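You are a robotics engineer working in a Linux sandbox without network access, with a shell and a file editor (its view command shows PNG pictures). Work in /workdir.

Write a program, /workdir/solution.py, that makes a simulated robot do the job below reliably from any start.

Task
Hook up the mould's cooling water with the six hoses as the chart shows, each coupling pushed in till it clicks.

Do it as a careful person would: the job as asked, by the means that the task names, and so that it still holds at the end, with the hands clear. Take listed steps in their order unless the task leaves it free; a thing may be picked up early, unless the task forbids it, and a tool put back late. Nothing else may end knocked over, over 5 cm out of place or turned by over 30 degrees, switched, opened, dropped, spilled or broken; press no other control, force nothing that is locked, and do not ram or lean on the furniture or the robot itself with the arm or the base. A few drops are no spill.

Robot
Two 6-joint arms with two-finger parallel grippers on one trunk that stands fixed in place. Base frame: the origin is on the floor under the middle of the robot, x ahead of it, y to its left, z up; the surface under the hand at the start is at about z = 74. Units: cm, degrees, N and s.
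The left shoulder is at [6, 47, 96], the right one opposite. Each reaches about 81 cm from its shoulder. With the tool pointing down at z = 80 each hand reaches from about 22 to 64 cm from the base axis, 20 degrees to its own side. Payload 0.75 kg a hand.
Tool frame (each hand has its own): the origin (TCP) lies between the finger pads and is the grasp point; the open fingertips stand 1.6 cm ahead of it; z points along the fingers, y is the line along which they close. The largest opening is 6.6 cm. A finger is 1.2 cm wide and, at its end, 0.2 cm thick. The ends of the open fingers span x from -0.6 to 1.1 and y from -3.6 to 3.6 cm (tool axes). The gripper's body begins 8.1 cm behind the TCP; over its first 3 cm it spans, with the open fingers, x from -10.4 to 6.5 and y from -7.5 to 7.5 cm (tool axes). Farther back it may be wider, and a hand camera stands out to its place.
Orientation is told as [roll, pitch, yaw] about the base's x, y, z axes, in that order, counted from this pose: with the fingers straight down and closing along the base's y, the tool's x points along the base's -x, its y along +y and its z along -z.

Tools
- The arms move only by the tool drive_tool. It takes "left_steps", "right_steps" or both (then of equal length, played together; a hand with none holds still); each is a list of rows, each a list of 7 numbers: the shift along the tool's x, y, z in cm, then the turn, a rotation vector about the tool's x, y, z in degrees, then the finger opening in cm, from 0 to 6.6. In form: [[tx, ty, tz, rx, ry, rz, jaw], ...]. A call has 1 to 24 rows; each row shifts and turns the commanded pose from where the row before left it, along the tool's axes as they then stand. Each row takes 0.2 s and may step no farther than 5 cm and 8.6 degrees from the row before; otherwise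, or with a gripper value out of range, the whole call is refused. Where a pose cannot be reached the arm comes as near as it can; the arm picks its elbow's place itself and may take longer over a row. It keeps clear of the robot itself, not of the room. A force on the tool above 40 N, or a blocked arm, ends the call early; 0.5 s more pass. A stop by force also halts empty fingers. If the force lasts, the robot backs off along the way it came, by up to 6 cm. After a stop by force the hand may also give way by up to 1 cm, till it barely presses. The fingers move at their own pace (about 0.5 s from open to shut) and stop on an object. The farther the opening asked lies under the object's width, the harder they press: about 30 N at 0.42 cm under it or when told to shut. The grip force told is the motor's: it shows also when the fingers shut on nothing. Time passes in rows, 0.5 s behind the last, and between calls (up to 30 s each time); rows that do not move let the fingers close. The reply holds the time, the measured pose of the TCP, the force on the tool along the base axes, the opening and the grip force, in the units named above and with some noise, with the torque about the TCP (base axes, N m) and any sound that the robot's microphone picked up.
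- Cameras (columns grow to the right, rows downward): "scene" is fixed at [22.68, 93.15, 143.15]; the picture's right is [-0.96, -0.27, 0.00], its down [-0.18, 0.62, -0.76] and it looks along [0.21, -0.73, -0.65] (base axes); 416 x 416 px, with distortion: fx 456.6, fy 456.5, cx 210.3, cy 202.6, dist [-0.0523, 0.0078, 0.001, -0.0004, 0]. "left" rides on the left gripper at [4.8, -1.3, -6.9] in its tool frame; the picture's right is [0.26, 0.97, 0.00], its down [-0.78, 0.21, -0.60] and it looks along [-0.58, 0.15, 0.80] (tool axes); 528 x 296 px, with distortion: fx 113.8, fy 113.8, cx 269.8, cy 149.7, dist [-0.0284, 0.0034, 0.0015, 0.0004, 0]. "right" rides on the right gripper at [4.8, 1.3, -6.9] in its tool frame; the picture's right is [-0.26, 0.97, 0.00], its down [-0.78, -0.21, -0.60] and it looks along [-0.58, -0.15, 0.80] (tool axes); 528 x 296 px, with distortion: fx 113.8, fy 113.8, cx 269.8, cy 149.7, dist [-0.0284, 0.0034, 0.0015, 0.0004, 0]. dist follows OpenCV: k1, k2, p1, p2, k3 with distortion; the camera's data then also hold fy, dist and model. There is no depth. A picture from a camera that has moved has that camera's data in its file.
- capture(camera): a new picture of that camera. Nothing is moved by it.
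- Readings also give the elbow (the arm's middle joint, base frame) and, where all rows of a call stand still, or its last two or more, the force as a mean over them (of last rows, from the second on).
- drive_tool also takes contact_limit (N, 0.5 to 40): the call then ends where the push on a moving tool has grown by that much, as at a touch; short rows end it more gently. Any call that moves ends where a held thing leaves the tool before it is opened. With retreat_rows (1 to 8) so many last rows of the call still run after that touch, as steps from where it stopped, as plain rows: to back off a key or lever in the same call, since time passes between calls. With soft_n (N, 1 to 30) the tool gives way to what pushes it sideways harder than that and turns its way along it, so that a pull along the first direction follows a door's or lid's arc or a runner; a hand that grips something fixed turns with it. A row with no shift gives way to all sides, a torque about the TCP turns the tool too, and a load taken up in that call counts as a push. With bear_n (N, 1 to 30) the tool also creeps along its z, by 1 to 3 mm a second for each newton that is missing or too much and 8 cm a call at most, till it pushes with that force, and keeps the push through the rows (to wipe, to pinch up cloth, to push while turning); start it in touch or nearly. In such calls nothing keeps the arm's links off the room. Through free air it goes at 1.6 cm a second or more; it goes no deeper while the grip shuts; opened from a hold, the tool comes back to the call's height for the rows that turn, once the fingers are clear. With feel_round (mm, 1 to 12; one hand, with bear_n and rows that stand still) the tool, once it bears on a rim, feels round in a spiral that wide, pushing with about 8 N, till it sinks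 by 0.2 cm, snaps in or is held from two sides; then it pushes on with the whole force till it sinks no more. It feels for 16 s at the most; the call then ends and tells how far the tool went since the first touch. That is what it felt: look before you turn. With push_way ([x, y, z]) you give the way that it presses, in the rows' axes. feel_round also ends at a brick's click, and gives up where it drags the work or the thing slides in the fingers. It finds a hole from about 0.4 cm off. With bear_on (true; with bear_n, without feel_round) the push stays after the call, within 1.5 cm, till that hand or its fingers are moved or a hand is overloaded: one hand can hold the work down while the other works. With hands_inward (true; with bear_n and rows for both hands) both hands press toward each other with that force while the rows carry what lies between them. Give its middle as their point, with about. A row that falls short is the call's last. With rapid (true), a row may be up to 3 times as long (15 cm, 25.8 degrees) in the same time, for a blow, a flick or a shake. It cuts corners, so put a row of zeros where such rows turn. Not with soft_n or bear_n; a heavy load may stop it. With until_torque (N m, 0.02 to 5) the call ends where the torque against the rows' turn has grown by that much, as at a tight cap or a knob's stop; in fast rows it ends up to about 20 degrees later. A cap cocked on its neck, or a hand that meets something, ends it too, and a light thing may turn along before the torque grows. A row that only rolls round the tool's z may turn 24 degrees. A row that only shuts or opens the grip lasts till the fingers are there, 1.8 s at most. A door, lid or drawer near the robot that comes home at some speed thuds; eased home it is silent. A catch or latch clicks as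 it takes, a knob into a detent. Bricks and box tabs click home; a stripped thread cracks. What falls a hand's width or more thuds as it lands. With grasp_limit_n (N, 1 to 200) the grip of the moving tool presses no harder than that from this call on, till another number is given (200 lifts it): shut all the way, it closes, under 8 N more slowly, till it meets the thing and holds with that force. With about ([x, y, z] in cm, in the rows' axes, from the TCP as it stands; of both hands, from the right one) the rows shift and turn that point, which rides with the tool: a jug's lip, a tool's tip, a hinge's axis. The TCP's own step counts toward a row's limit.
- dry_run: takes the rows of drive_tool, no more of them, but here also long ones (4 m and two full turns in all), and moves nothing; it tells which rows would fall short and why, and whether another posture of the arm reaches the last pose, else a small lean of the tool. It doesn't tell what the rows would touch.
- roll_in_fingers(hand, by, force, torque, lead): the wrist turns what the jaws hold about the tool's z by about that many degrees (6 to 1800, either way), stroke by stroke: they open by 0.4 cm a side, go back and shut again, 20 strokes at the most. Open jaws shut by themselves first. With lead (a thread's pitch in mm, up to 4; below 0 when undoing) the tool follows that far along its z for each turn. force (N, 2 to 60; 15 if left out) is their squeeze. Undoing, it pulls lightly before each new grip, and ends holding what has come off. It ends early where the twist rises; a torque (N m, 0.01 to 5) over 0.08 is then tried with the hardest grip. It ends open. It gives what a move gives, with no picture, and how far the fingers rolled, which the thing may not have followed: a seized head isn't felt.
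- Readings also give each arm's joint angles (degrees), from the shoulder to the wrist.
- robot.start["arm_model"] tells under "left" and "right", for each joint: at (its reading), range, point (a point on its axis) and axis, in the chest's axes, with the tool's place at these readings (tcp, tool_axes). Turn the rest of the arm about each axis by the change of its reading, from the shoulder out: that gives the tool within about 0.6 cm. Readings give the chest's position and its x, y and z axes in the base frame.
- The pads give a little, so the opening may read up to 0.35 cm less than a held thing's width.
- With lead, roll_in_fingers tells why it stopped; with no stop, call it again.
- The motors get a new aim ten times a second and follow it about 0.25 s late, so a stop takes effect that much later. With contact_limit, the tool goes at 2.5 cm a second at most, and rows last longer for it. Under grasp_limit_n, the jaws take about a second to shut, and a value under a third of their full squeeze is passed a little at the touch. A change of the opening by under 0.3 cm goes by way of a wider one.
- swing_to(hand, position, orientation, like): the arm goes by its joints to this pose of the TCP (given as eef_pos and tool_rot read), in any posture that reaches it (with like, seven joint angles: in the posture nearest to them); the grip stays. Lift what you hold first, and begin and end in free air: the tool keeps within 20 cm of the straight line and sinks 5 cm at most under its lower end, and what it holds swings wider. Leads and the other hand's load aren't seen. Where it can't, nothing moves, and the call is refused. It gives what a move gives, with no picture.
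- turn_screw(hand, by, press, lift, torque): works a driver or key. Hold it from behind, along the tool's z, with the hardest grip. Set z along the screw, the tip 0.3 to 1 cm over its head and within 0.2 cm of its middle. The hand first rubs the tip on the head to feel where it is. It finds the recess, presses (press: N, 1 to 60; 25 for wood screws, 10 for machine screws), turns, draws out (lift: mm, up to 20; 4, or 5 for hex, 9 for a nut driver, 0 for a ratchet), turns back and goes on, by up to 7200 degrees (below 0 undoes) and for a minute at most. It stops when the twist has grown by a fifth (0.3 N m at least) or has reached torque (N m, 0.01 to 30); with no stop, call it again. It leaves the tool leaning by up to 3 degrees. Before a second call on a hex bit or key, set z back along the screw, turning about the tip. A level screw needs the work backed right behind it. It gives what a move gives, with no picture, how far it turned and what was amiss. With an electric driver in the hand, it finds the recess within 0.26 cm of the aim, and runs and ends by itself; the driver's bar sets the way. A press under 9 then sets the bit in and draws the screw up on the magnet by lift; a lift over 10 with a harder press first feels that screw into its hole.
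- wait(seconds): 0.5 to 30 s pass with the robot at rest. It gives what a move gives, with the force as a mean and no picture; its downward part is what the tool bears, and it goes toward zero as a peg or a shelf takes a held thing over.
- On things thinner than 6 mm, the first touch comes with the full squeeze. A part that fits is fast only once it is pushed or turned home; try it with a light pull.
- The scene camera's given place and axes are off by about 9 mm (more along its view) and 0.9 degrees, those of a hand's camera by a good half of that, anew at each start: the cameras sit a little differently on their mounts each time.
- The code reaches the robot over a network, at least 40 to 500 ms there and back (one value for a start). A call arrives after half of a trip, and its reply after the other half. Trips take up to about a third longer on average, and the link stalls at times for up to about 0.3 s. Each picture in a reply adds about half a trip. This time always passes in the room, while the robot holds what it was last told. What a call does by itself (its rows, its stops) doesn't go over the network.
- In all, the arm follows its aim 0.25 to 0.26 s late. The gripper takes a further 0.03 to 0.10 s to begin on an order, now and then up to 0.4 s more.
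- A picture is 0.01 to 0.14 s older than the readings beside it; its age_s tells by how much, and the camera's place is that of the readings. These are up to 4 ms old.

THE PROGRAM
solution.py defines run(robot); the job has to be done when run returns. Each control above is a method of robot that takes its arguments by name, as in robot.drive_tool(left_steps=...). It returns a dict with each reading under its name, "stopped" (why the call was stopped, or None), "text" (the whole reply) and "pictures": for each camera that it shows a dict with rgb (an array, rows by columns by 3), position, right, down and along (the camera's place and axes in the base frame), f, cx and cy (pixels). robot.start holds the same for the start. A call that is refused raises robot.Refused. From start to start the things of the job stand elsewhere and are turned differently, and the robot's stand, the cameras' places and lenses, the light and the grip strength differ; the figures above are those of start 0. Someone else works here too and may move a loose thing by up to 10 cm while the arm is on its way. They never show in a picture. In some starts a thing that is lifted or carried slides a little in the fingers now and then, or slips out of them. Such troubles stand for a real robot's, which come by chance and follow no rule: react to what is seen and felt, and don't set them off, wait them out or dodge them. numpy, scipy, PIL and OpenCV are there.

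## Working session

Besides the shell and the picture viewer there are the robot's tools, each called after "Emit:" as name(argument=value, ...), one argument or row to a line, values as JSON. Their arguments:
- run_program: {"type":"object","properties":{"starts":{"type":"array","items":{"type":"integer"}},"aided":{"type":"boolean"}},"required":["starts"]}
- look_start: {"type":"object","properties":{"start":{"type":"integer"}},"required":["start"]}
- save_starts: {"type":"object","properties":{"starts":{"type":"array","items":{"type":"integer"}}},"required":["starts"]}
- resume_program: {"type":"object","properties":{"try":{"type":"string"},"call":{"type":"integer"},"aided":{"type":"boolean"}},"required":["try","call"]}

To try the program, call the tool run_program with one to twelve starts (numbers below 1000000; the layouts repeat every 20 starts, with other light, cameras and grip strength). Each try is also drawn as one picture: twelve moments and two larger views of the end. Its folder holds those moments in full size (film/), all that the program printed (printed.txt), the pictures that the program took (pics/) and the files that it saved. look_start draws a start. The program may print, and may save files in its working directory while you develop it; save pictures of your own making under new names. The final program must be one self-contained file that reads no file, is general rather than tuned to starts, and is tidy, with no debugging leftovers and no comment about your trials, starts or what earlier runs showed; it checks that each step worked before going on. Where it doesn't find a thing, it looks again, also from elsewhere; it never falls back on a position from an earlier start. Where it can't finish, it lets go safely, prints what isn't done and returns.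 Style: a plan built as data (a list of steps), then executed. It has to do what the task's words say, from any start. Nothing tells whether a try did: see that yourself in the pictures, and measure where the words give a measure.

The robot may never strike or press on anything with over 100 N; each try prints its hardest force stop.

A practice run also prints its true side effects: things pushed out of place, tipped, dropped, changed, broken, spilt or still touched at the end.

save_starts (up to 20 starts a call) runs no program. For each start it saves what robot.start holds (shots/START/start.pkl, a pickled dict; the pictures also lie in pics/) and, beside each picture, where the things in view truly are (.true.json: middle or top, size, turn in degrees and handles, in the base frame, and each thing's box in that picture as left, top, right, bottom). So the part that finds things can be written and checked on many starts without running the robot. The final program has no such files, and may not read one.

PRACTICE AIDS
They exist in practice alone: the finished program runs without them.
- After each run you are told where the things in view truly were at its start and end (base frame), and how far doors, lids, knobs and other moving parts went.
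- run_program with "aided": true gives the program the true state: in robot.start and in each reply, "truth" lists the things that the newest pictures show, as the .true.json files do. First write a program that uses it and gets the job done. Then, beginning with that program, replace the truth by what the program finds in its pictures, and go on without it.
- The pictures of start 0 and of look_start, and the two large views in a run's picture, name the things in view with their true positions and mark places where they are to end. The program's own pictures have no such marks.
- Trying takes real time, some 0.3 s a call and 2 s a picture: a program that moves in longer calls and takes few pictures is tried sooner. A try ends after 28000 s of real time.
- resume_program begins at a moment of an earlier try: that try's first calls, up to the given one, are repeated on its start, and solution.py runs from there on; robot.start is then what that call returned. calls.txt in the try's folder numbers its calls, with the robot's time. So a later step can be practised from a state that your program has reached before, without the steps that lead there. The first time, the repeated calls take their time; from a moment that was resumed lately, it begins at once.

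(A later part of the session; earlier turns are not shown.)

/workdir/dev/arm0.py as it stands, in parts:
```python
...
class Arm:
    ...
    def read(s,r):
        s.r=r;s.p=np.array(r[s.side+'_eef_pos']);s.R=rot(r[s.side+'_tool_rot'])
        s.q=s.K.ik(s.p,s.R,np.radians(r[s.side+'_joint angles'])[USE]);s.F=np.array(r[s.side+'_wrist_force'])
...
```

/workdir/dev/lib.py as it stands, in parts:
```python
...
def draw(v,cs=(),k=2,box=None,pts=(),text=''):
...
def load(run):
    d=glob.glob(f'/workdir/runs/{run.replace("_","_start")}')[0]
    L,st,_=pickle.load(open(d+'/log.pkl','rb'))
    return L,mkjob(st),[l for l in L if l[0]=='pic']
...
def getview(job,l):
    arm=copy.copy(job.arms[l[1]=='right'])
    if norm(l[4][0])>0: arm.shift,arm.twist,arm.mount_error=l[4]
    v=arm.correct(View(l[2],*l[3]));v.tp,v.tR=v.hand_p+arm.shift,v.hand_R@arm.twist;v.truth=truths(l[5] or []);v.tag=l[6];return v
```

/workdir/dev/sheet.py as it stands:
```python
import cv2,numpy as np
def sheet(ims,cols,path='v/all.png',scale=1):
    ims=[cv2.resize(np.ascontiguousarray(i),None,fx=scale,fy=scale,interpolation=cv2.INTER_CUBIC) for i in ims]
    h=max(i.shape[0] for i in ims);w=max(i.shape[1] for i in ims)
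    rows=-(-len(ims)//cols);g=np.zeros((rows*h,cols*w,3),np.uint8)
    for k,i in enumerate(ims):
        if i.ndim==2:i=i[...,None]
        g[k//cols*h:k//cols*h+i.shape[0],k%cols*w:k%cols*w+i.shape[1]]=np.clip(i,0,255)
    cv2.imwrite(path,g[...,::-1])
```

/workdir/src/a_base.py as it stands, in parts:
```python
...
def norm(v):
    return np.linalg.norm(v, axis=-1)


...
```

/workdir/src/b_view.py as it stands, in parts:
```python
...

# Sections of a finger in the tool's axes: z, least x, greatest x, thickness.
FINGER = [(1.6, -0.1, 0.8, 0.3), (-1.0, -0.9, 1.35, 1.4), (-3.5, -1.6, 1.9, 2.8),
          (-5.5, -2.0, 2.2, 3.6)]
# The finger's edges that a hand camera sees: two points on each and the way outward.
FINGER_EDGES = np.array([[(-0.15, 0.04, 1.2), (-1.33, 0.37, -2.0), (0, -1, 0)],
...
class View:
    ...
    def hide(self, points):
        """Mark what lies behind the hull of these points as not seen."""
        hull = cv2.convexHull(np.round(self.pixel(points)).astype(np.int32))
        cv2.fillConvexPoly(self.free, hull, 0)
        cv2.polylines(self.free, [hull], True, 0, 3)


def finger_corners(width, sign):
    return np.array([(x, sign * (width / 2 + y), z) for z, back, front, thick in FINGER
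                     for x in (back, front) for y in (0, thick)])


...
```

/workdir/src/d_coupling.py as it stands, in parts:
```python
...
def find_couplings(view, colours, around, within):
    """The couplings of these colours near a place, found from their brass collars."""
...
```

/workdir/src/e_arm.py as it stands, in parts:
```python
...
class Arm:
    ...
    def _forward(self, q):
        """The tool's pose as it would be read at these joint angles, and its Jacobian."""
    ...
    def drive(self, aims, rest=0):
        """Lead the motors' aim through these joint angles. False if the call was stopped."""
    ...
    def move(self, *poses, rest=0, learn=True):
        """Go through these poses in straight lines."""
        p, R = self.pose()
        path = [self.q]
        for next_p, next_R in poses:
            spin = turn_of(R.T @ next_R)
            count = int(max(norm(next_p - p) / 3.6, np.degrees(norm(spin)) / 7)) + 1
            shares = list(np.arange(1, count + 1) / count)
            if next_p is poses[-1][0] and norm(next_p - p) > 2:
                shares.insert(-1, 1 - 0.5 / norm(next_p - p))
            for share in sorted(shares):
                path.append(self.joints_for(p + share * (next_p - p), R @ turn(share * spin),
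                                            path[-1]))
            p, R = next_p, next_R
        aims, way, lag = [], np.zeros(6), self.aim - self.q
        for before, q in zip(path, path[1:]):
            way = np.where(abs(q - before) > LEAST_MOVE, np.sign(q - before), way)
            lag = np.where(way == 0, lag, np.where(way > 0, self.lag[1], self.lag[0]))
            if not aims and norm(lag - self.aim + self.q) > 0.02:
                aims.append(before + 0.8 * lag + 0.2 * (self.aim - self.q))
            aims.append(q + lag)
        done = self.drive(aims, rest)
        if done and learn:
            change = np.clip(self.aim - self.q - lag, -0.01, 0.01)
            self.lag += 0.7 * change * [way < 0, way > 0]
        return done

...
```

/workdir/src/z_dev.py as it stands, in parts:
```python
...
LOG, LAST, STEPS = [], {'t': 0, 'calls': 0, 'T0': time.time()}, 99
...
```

View /workdir/v/all.png

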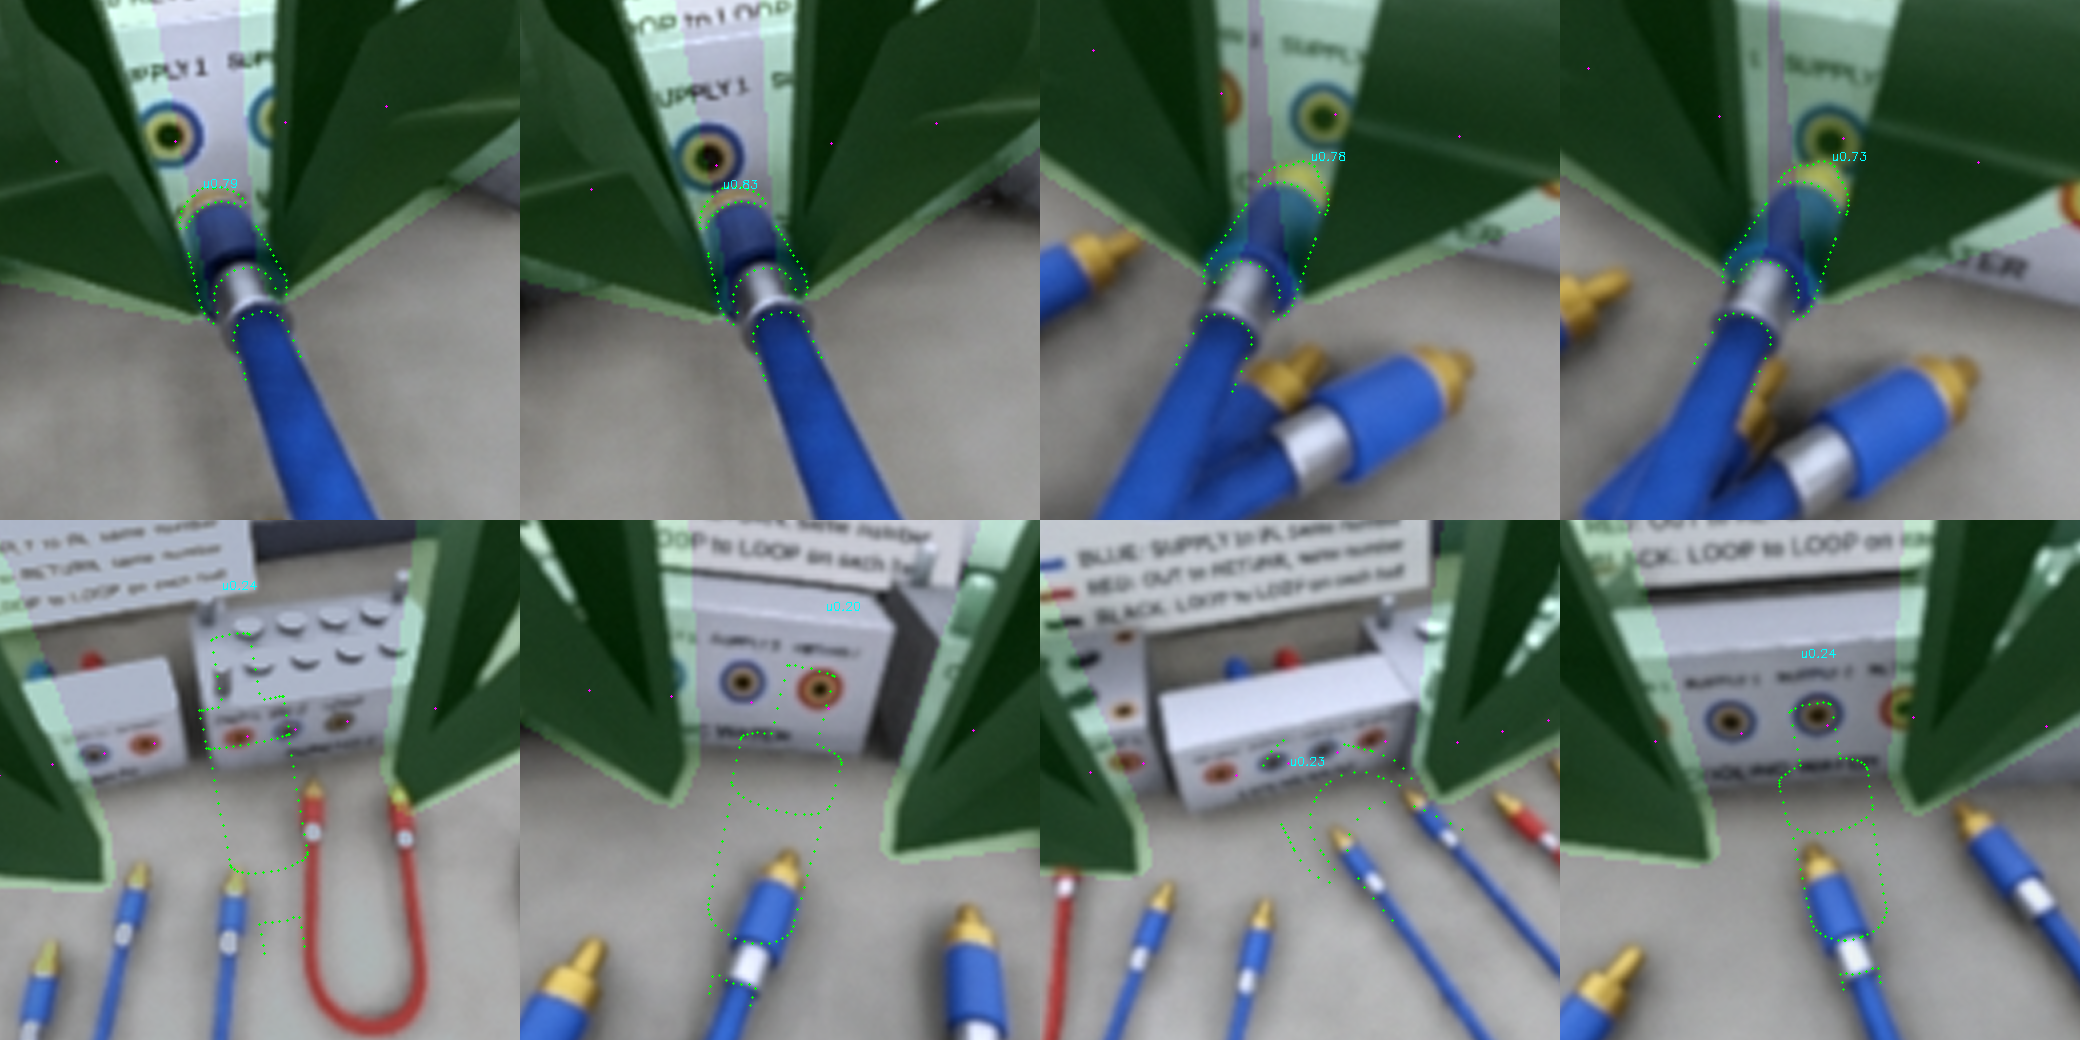

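```bash
cd /workdir && cat > dev/lagplot.py <<'E'
from lib import *
import matplotlib;matplotlib.use('Agg');import matplotlib.pyplot as plt
runs=sys.argv[1:]
fig,ax=plt.subplots(len(runs),6,figsize=(20,2.8*len(runs)))
for k,run in enumerate(runs):
    L,job,P=load(run)
    for l in L:
        if l[0]=='move' and l[6]=='move' and not l[5]['stopped']:
            _,side,aims,before,q,r,_=l;arm=job.arms[side=='right'];e=np.degrees(aims[-1]-q)
            if abs(e).max()>8: continue
            d=aims[-1]-aims[-2] if len(aims)>2 else q-before
            p,R,_=arm._forward(q);st=norm(p-20*R[:,2]-arm.shoulder)
            for j in range(6): ax[k,j].plot(st,e[j],('r' if d[j]>.001 else 'b' if d[j]<-.001 else 'y')+('.' if side=='left' else 'x'),ms=5 if len(aims)>2 else 9)
plt.tight_layout();plt.savefig('v/all.png',dpi=85)
E
python3 dev/lagplot.py 012_0 012_4 012_7 012_18; grep -hE " (down)" runs/012_*/notes.txt | cut -d' ' -f4- | paste - - - | cut -c1-200
```

```text
down [ 0.02  0.07 -0.02] [-4.7  8.8  3.5]	down [ 0.19 -0.02  0.2 ] [-4.6  5.7  3.2]	down [-0.05  0.11  0.02] [-5.4  6.7  3.8]
down [ 0.16 -0.21  0.39] [-6.8  5.1  7.4]	down [ 0.02 -0.09  0.14] [-5.2  3.   4. ]	down [-0.12 -0.1   0.05] [-4.2  6.   3.8]
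down [0.07 0.24 0.35] [2.4 2.4 1.2]	down [-0.12 -0.15 -0.06] [-2.4 -1.7  2.5]	down [ 0.08 -0.28 -0.35] [-6.6 -6.4  2.6]
down [-0.03  0.19  0.  ] [1.6 2.3 3.1]	down [ 0.02 -0.02  0.06] [1.8 2.2 3.7]	down [-0.02 -0.11 -0.11] [-2.  -1.5  2.4]
down [-0.13 -0.15  0.03] [-0.4  0.5  1.5]	down [-0.14 -0.23 -0.08] [-4.9 -5.7  2.6]	down [ 0.14 -0.29 -0.27] [-5.3 -9.2  2.7]
down [ 0.06 -0.09  0.28] [ -5.9 -10.4   2.7]	down [-0.23 -0.25 -0.05] [-5.3 -5.6  3.2]	down [0.06 0.04 0.11] [-4.2 -3.4  3.4]
down [0.07 0.04 0.44] [0.1 1.2 7.4]	down [0.4  0.13 1.27] [-6.  -8.7 18. ]	down [-0.25 -0.11 -0.13] [-5.1 -3.7  4.5]
down [0.08 0.88 1.83] [-7.6 -9.6 13.4]	down [ 0.13 -0.02  0.08] [-5.8 -7.   4.1]	down [-0.05  0.12 -0.02] [-10.3 -12.6   2.6]
down [-0.02  0.18 -0.03] [-10.1  -9.6   2. ]	down [ 0.02  0.08 -0.08] [-0.8 -0.7  1.7]	Traceback (most recent call last):
  File "/workdir/dev/lagplot.py", line 2, in <module>
    import matplotlib;matplotlib.use('Agg');import matplotlib.pyplot as plt
    ^^^^^^^^^^^^^^^^^
ModuleNotFoundError: No module named 'matplotlib'
```

View /workdir/v/all.png

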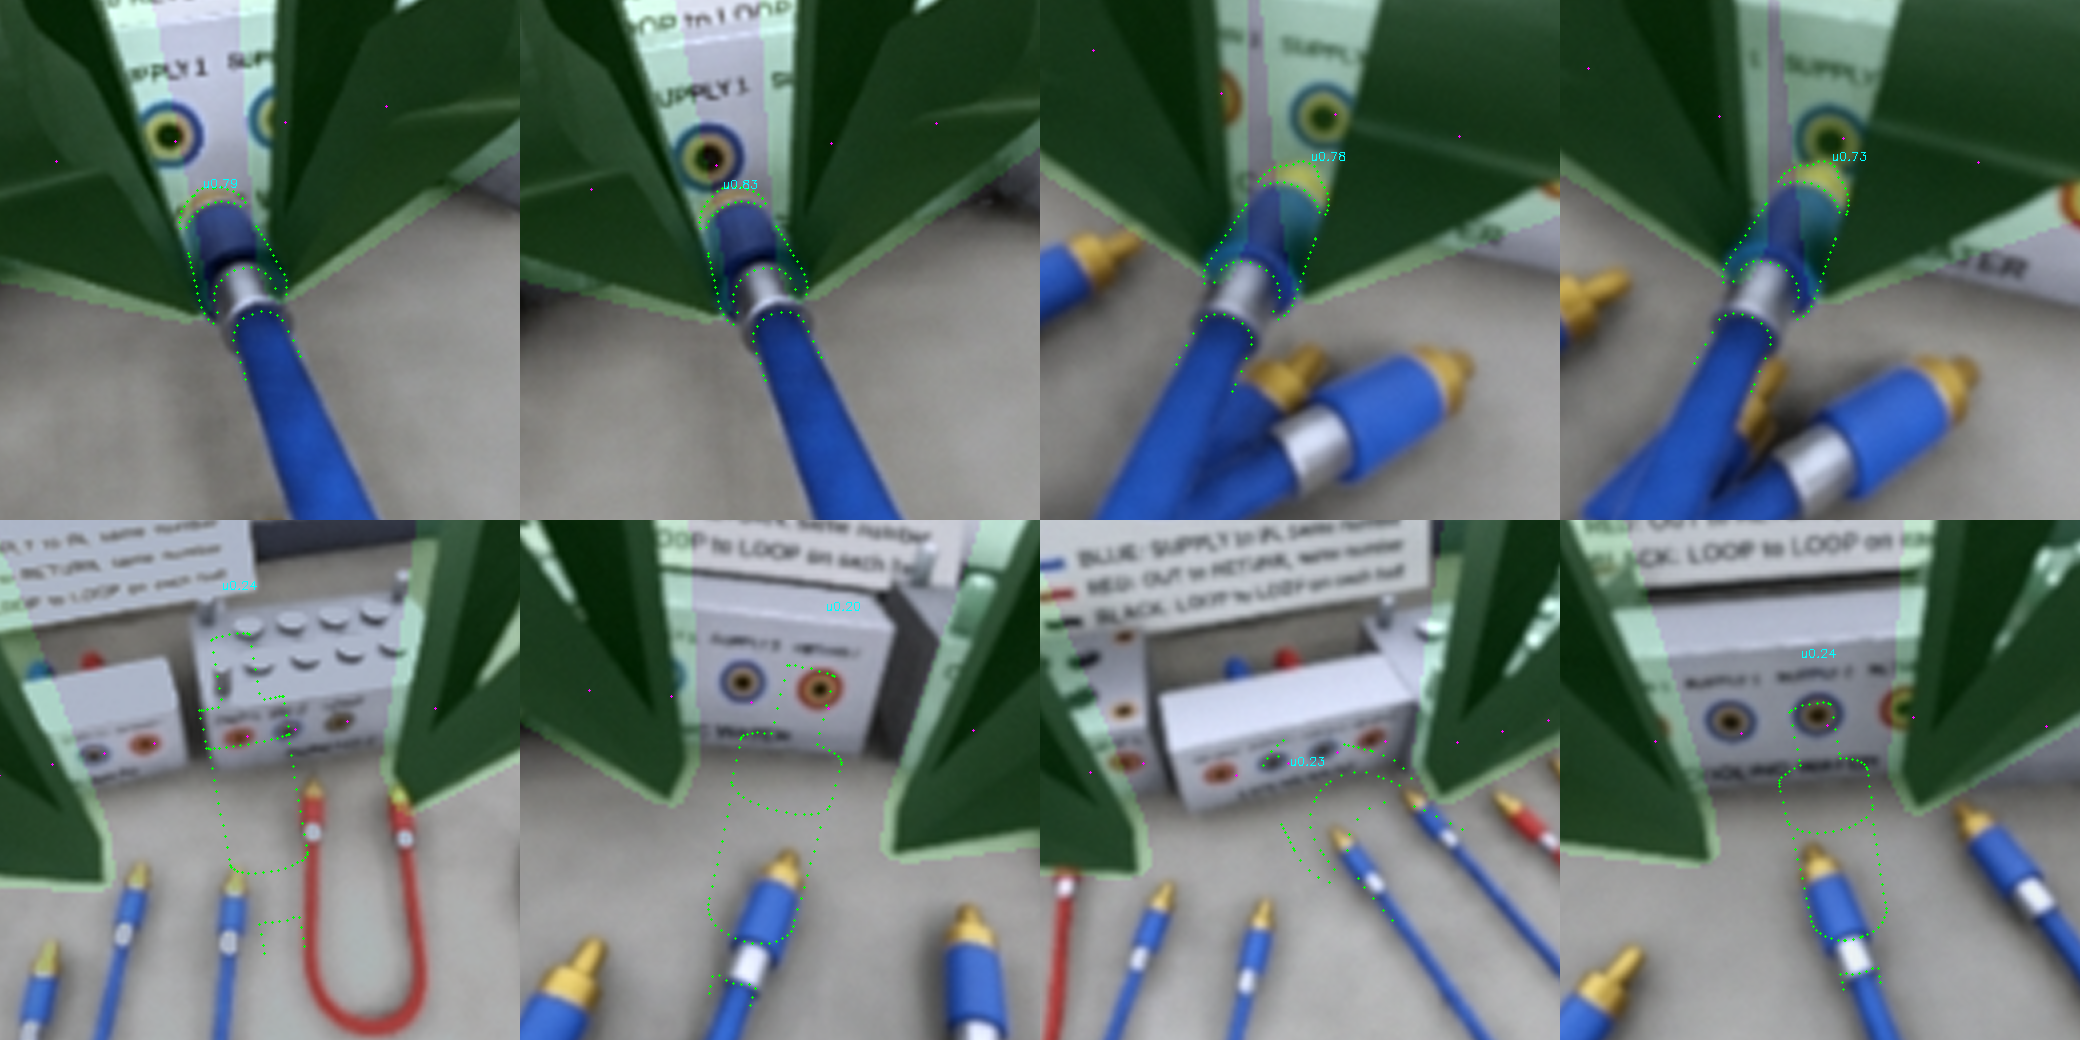

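```bash
cd /workdir && cat > dev/lagplot.py <<'E'
from lib import *
ims=[]
for k,run in enumerate(sys.argv[1:]):
    L,job,P=load(run);row=[np.full((220,260,3),255,np.uint8) for j in range(6)];S=[100,36,70,70,100,100]
    for j in range(6):
        for g in np.arange(-3,3.1,.5): cv2.line(row[j],(0,int(110-g*S[j])),(255,int(110-g*S[j])),(0,0,0) if g==0 else (210,210,210))
    for l in L:
        if l[0]=='move' and l[6]=='move' and not l[5]['stopped']:
            _,side,aims,before,q,r,_=l;arm=job.arms[side=='right'];e=np.degrees(aims[-1]-q)
            if abs(e).max()>4: continue
            d=aims[-1]-aims[-2] if len(aims)>2 else q-before
            p,R,_=arm._forward(q);st=norm((p-20*R[:,2]-arm.shoulder)[:2])
            for j in range(6): cv2.circle(row[j],(int((st-35)*10),int(110-e[j]*S[j])),2 if side=='left' else 3,(255,0,0) if d[j]>.001 else (0,0,255) if d[j]<-.001 else (0,180,0),-1 if side=='left' else 1)
    ims+=row
sheet(ims,6)
E
rm v/all.png; python3 dev/lagplot.py 012_0 012_4 012_7 012_18; cat > dev/moves.py <<'E'
from lib import *
L,job,P=load(sys.argv[1]);a,b=map(float,sys.argv[2:4])
for l in L:
    if l[0]=='move' and a<=l[5]['t']<=b:
        _,side,aims,before,q,r,f=l;print(r['t'],f,r[side+'_eef_pos'],'dq',np.degrees(q-before),'e',np.degrees(aims[-1]-q),'F',r[side+'_wrist_force'],r[side+'_grip_force'])
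E
python3 dev/moves.py 012_7 86 92
```

```text
86.9 move [41.23, -0.03, 86.33] dq [ 13.63  21.52  -6.46 -25.61 -18.69  32.7 ] e [ 0.16  0.86  0.39  0.27 -0.22 -0.09] F [0.6, 1.3, 2.4] 0.1
88.7 move [43.1, 0.45, 79.62] dq [ -3.51   6.12   0.34   5.52 -10.56   4.39] e [-0.19  0.77 -0.55  0.8  -0.14 -0.42] F [-7.6, -11.1, 2.5] 0.0
89.7 move [43.01, 0.35, 78.56] dq [ 1.09  0.8   1.45 -4.67 -1.55  4.18] e [ 0.16  1.    0.4   0.59 -0.17 -0.29] F [2.2, 3.5, 4.9] 0.0
90.7 move [43.49, 1.1, 78.41] dq [ 0.04  1.02 -1.36 -0.74 -1.34  0.23] e [-0.45  2.24 -0.3   1.03 -0.16 -0.08] F [-7.6, -9.6, 13.4] 0.1
91.9 grip [43.75, 1.12, 78.7] dq [-0.14  0.22 -1.02  0.07  0.87 -0.03] e [ 0.11 -0.18  0.67  0.41 -0.42 -0.15] F [1.8, 3.2, 1.0] 17.3
```

View /workdir/v/all.png

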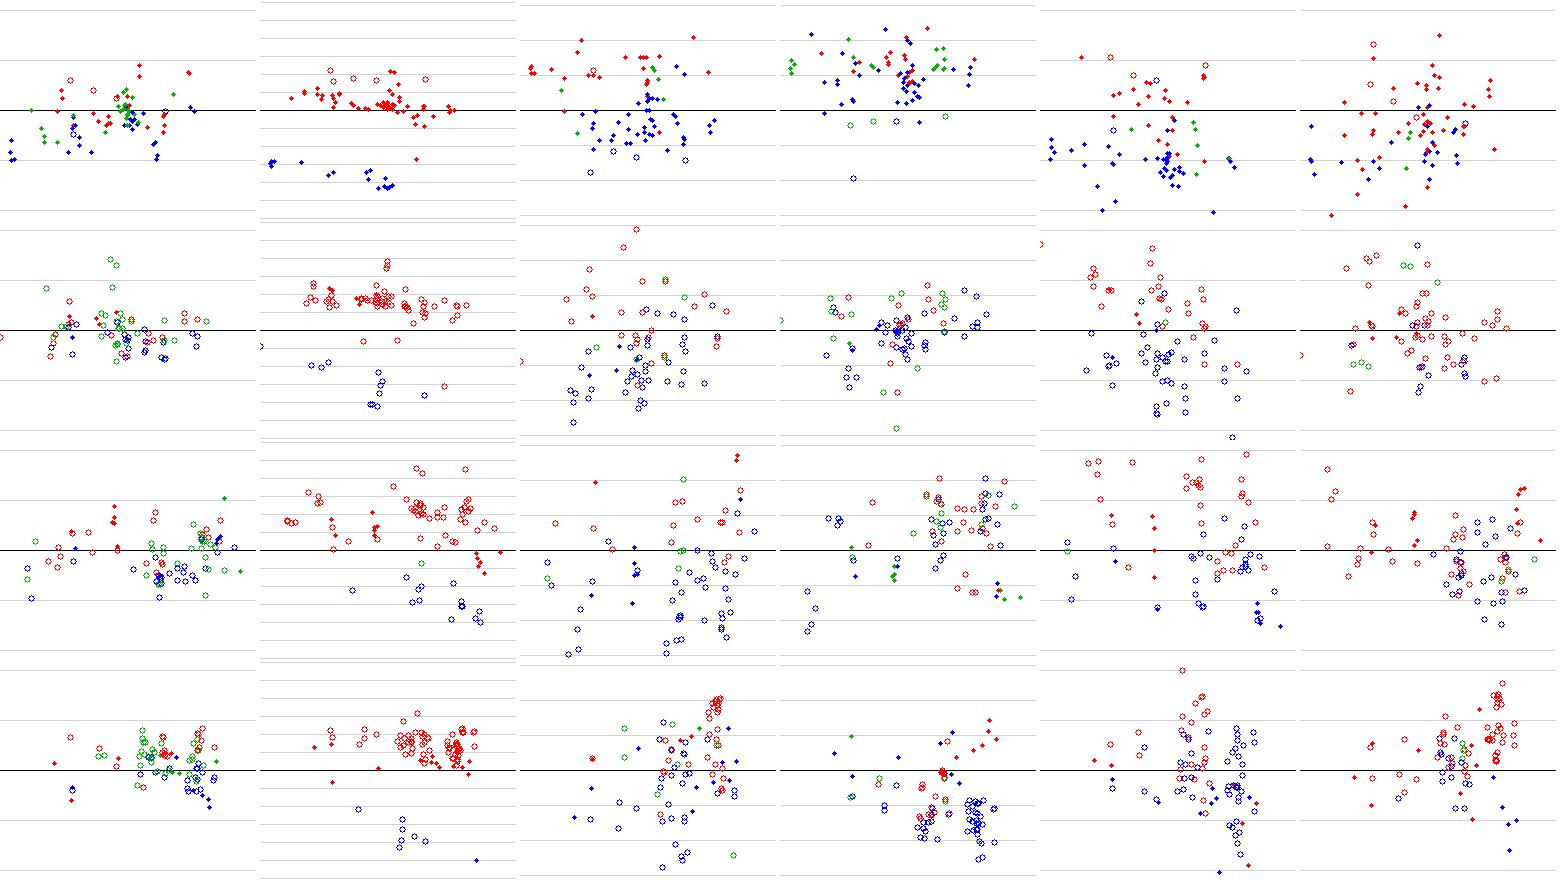

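```bash
cd /workdir && cat > dev/t1.py <<'E'
from lib import *
ims=[]
for run,side in(('012_0','left'),('012_4','right'),('012_7','right'),('012_18','right')):
    L,job,P=load(run);arm=job.arms[side=='right'];D=[]
    for l in L:
        if l[0]=='move' and l[1]==side:
            if l[5]['stopped']: break
            _,side,aims,before,q,r,f=l;p,R,J=arm._forward(q)
            tau=-(np.r_[np.array(r[side+'_wrist_force'])/100,r[side+'_moment']]@J)
            D.append((np.degrees(aims[-1]-q),tau,np.degrees(aims[-1]-aims[-2] if len(aims)>2 else q-before),np.full(6,f=='move'),np.degrees(q),np.full(6,len(aims))))
    D=np.array(D);e,tau,d,mv,Q,n=D.transpose(1,0,2);out=[]
    for j in range(6):
        A=np.c_[tau[:,j],np.ones(len(e)),Q];c=np.linalg.lstsq(A,e[:,j],rcond=None)[0];out.append((1/c[0],(A@c-e[:,j]).std()))
        im=np.full((200,260,3),255,np.uint8);S=[60,10,30,100,50,300][j];cv2.line(im,(0,100),(255,100),(0,0,0));cv2.line(im,(130,0),(130,200),(0,0,0))
        for a,b,m,k in zip(d[:,j],tau[:,j],mv[:,j],n[:,j]):
            if m: cv2.circle(im,(int(130+np.clip(a,-2,2)*60),int(100-b*S)),2,(255,0,0) if k>2 else (0,0,255),-1)
        ims.append(im)
    print(run,len(e),np.array(out).T)
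sheet(ims,6)
E
python3 dev/t1.py; python3 dev/moves.py 012_7 59 67
```

```text
012_0 89 [[  4.48   2.85   5.07   8.69 -22.37   1.32]
 [  0.15   0.59   0.21   0.22   0.28   0.28]]
012_4 84 [[   7.09    3.62    5.4    -5.58 -103.64    2.37]
 [   0.16    0.66    0.31    0.17    0.31    0.29]]
012_7 25 [[2.81 8.72 6.28 1.14 5.63 0.86]
 [0.18 0.3  0.27 0.2  0.28 0.21]]
012_18 90 [[25.6   2.77  7.82  3.81 26.39  1.49]
 [ 0.17  0.52  0.44  0.22  0.32  0.27]]
60.2 move [48.89, -8.26, 78.38] dq [  8.86  14.48 -36.82  24.75  20.46 -22.67] e [-0.34  0.31 -0.02 -0.15 -0.04 -0.19] F [-1.8, 0.4, 2.7] 21.8
61.7 move [50.34, -7.81, 79.33] dq [-1.78  1.6  -6.32  6.95  3.9  -7.64] e [-0.19  0.11 -0.   -0.55 -0.23  0.27] F [-8.7, -9.2, 1.0] 22.2
62.8 move [51.48, -7.7, 79.6] dq [-0.73  1.29 -3.02  0.47  1.06 -1.71] e [-0.31  0.41 -0.53 -0.35 -0.02  0.05] F [-8.6, -9.7, 1.3] 22.5
63.6 move [52.47, -7.66, 79.63] dq [-0.73  1.46 -2.97  0.79  1.11 -1.65] e [-0.25  0.24 -0.16 -0.6  -0.21  0.3 ] F [-9.0, -8.9, 0.3] 22.1
64.4 move [52.89, -7.62, 79.58] dq [-0.26  0.63 -1.09  0.07  0.14 -0.43] e [-0.31  0.21 -0.25 -0.61  0.04  0.14] F [-10.5, -9.4, 1.2] 21.6
65.2 press [53.54, -7.8, 79.68] dq [-0.59  0.61 -1.39  0.36  0.48 -1.19] e [-0.29  0.63 -1.06 -0.42  0.58  0.07] F [-9.9, -9.5, 0.5] 21.9
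66.0 press [53.83, -7.75, 79.58] dq [-0.2   0.76 -1.38  0.44  0.68 -0.64] e [-0.45  0.69 -1.31 -0.48  0.52 -0.1 ] F [-12.2, -11.1, 1.8] 21.9
66.8 press [53.91, -7.76, 79.58] dq [-0.03  0.21 -0.42 -0.01  0.32 -0.17] e [-1.19 -0.05 -0.55 -1.37 -0.29  0.37] F [-13.4, -8.9, -0.8] 22.1
```

View /workdir/v/all.png

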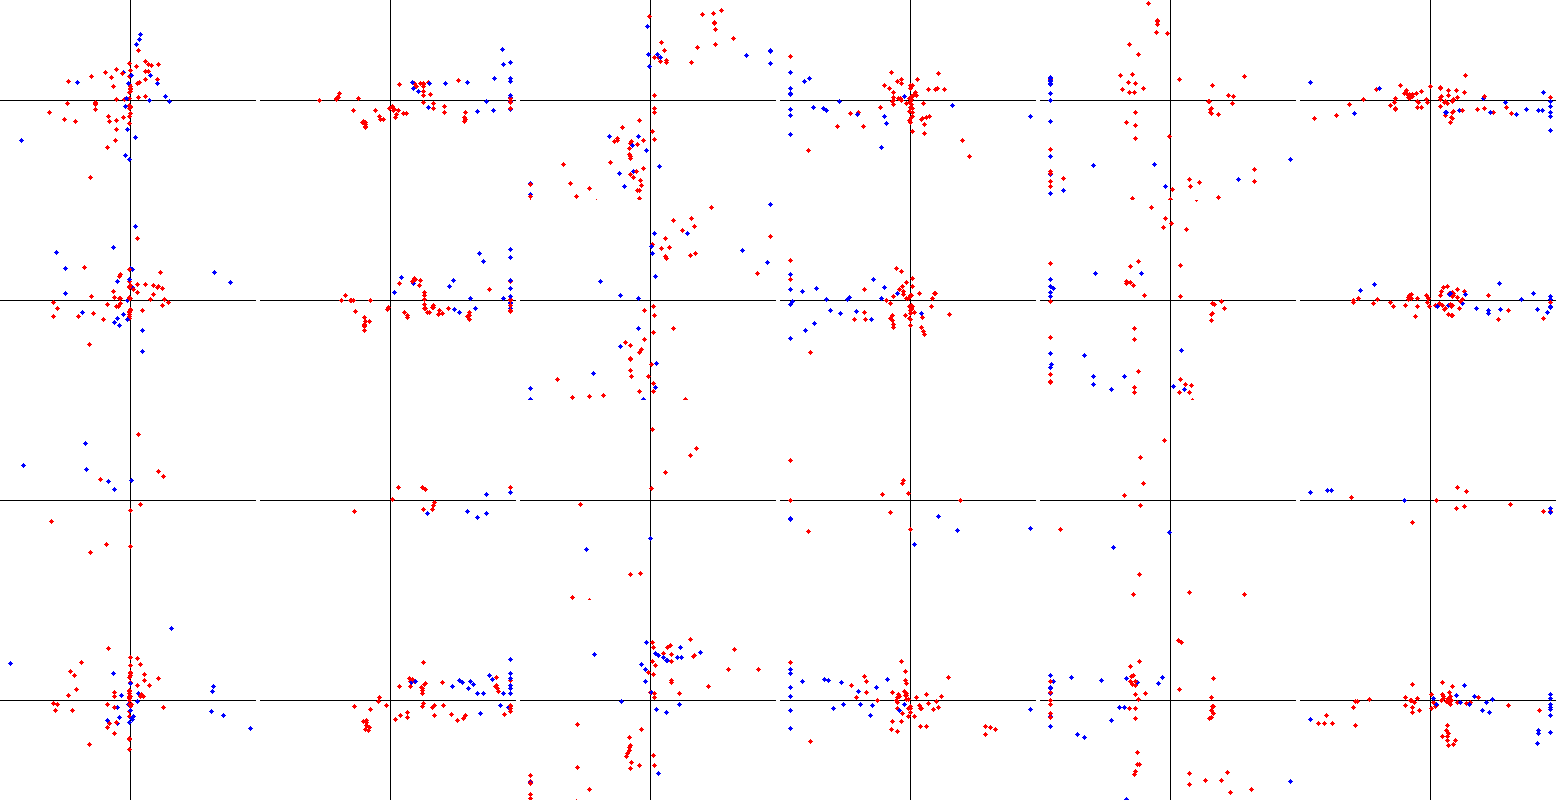

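```bash
cd /workdir && cat > dev/t5.py <<'E'
from lib import *
from scipy.optimize import minimize
S=[]
for run,side in(('012_0','left'),('012_4','right'),('012_7','right'),('012_18','right')):
    L,job,P=load(run);arm=job.arms[side=='right'];D=[]
    for i,l in enumerate(L):
        if l[0]=='move' and l[1]==side and l[6]=='move' and not l[5]['stopped']:
            _,side,aims,before,q,r,f=l;p,R,J=arm._forward(q)
            nxt=L[i+1][1].split()[0] if i+1<len(L) and L[i+1][0]=='note' else ''
            if r[side+'_wrist_force'][2]>4.6 and p[2]<80 or (p[2]<77.2 and nxt!='down'): continue
            d=np.degrees(aims[-1]-aims[-2] if len(aims)>2 else q-before)
            D.append((np.degrees(aims[-1]-q),d,np.radians(J[:3]),nxt in('down','lead'),nxt!='down',norm((p-20*R[:,2]-arm.shoulder)[:2])/50,norm(p-arm._forward(before)[0])))
    S.append(D)
def ev(x,mode,full=False):
    E=[]
    for D in S:
        mid=np.array([0,-.55,0,0,-.1,0]);half=x[:6].copy();lag=np.array([mid-half,mid+half]);way=np.zeros(6)
        for e,d,J,test,learn,st,dist in D:
            if mode==0:
                way=np.where(abs(d)>.05,np.sign(d),way);pr=np.where(way>0,lag[1],lag[0])
                if learn: lag+=x[6]*np.clip(e-pr,-.6,.6)*[way<0,way>0]
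            else:
                way=np.where(abs(d)>.05,np.sign(d),way) if mode==1 or dist>2.5 else np.clip(way+d/x[9],-1,1)
                pr=mid+half*way
                if learn: mid=mid+(x[6] if dist>2.5 else x[8])*(e-pr);half=half+x[7]*(e-pr)*way
            if test: E.append(J@(e-pr))
    E=np.array(E)
    return (np.sqrt((E**2).mean(0)),len(E)) if full else np.mean(norm(E))
x0=np.array([.25,1.15,.6,.4,.4,.3,.7,.1,.7,.3]);print(ev(x0,0,True))
for mode in(0,1,2):
    o=minimize(ev,x0*[.5,1,.5,.3,.7,.4,1,1,1,1],args=(mode,),method='Powell',options=dict(maxfev=900));print(mode,o.x,ev(o.x,mode,True))
E
python3 dev/t5.py
```

```text
(array([0.15, 0.19, 0.21]), 26)
0 [  -0.02   -0.43    0.8    -1.34   -1.22 -239.39    0.37    0.1     0.7     0.3 ] (array([0.13, 0.19, 0.17]), 26)
1 [    -15.05   14043.05     -26.59      17.07    -136.92 -137193.38       0.74       0.31       0.48       0.3 ] (array([0.12, 0.19, 0.32]), 26)
2 [   0.75   15.09    0.66   -0.3    -1.46 -927.49    0.74    0.09    0.38    0.1 ] (array([0.17, 0.21, 0.25]), 26)
```

```bash
cd /workdir && cat > dev/ed.py <<'E'
import glob
def rep(a,b,n=1):
    fs=[f for f in glob.glob('/workdir/src/*.py') if a in open(f).read()]
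    assert len(fs)==1,(fs,a)
    s=open(fs[0]).read();assert s.count(a)==n,(s.count(a),a)
    open(fs[0],'w').write(s.replace(a,b))
def between(a,b,new):
    fs=[f for f in glob.glob('/workdir/src/*.py') if a in open(f).read()]
    assert len(fs)==1,(fs,a)
    s=open(fs[0]).read();i=s.index(a);j=s.index(b,i+1) if b else len(s)
    open(fs[0],'w').write(s[:i]+new+s[j:])
E
cd dev && python3 - <<'E'
from ed import *
between("# Sections of a finger","# The finger's edges",'''# Sections of a finger in the tool's axes: z, its span in x, and in y counted from its pad.
FINGER = [(1.6, (-0.05, 0.8), (0.03, 0.3)), (-1.0, (-0.95, 1.35), (0.27, 1.4)),
          (-3.5, (-1.7, 1.9), (0.55, 2.8)), (-5.5, (-2.0, 2.2), (0.9, 3.6))]
''')
between("    return np.array([(x, sign * (width / 2 + y), z)","\n\n",'''    return np.array([(x, sign * (width / 2 + y), z) for z, xs, ys in FINGER
                     for x in xs for y in ys])''')
rep("        cv2.polylines(self.free, [hull], True, 0, 3)\n","")
rep("        done = self.drive(aims, rest)\n","        done = self.drive(aims, rest)\n        LOG.append(('way', way, lag, learn and done))  #DEV\n")
E
cd ..; cat > dev/t1.py <<'E'
from lib import *
ims=[]
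for run,ids in(('012_7',(10,15,16,17)),('012_0',(10,11)),('012_18',(10,11)),('012_4',(10,))):
    L,job,P=load(run)
    for i in ids:
        v=getview(job,P[i]);cs=find_couplings(v,['blue'],v.tp+[11,0,0],22)
        ims.append(draw(v,cs,2.2,(120,296,130,390),text=f'{run} {i}'))
sheet(ims,3)
E
python3 dev/t1.py; grep -h doubt runs/012_start{0,4,18}/notes.txt | awk 'NR%9==1' | head -5| cut -c1-400
```

```text
49 c25 p10 doubt [u(37.17 -2.28 75.55 y-13 r-6 f0.69), u(37.98 4.62 76.88 y-11 r-8 f0.70)] [[ inf 2.97] [2.97  inf]] [[ 0.   -3.13] [ 3.1   0.  ]]
134 c88 p31 doubt [] [] []
166 c116 p44 doubt [] [] []
67 c30 p12 doubt [] [] []
169 c92 p33 doubt [u(44.75 -9.40 76.38 y63 r25 f0.68)] [[inf]] [[-3.48]]
```

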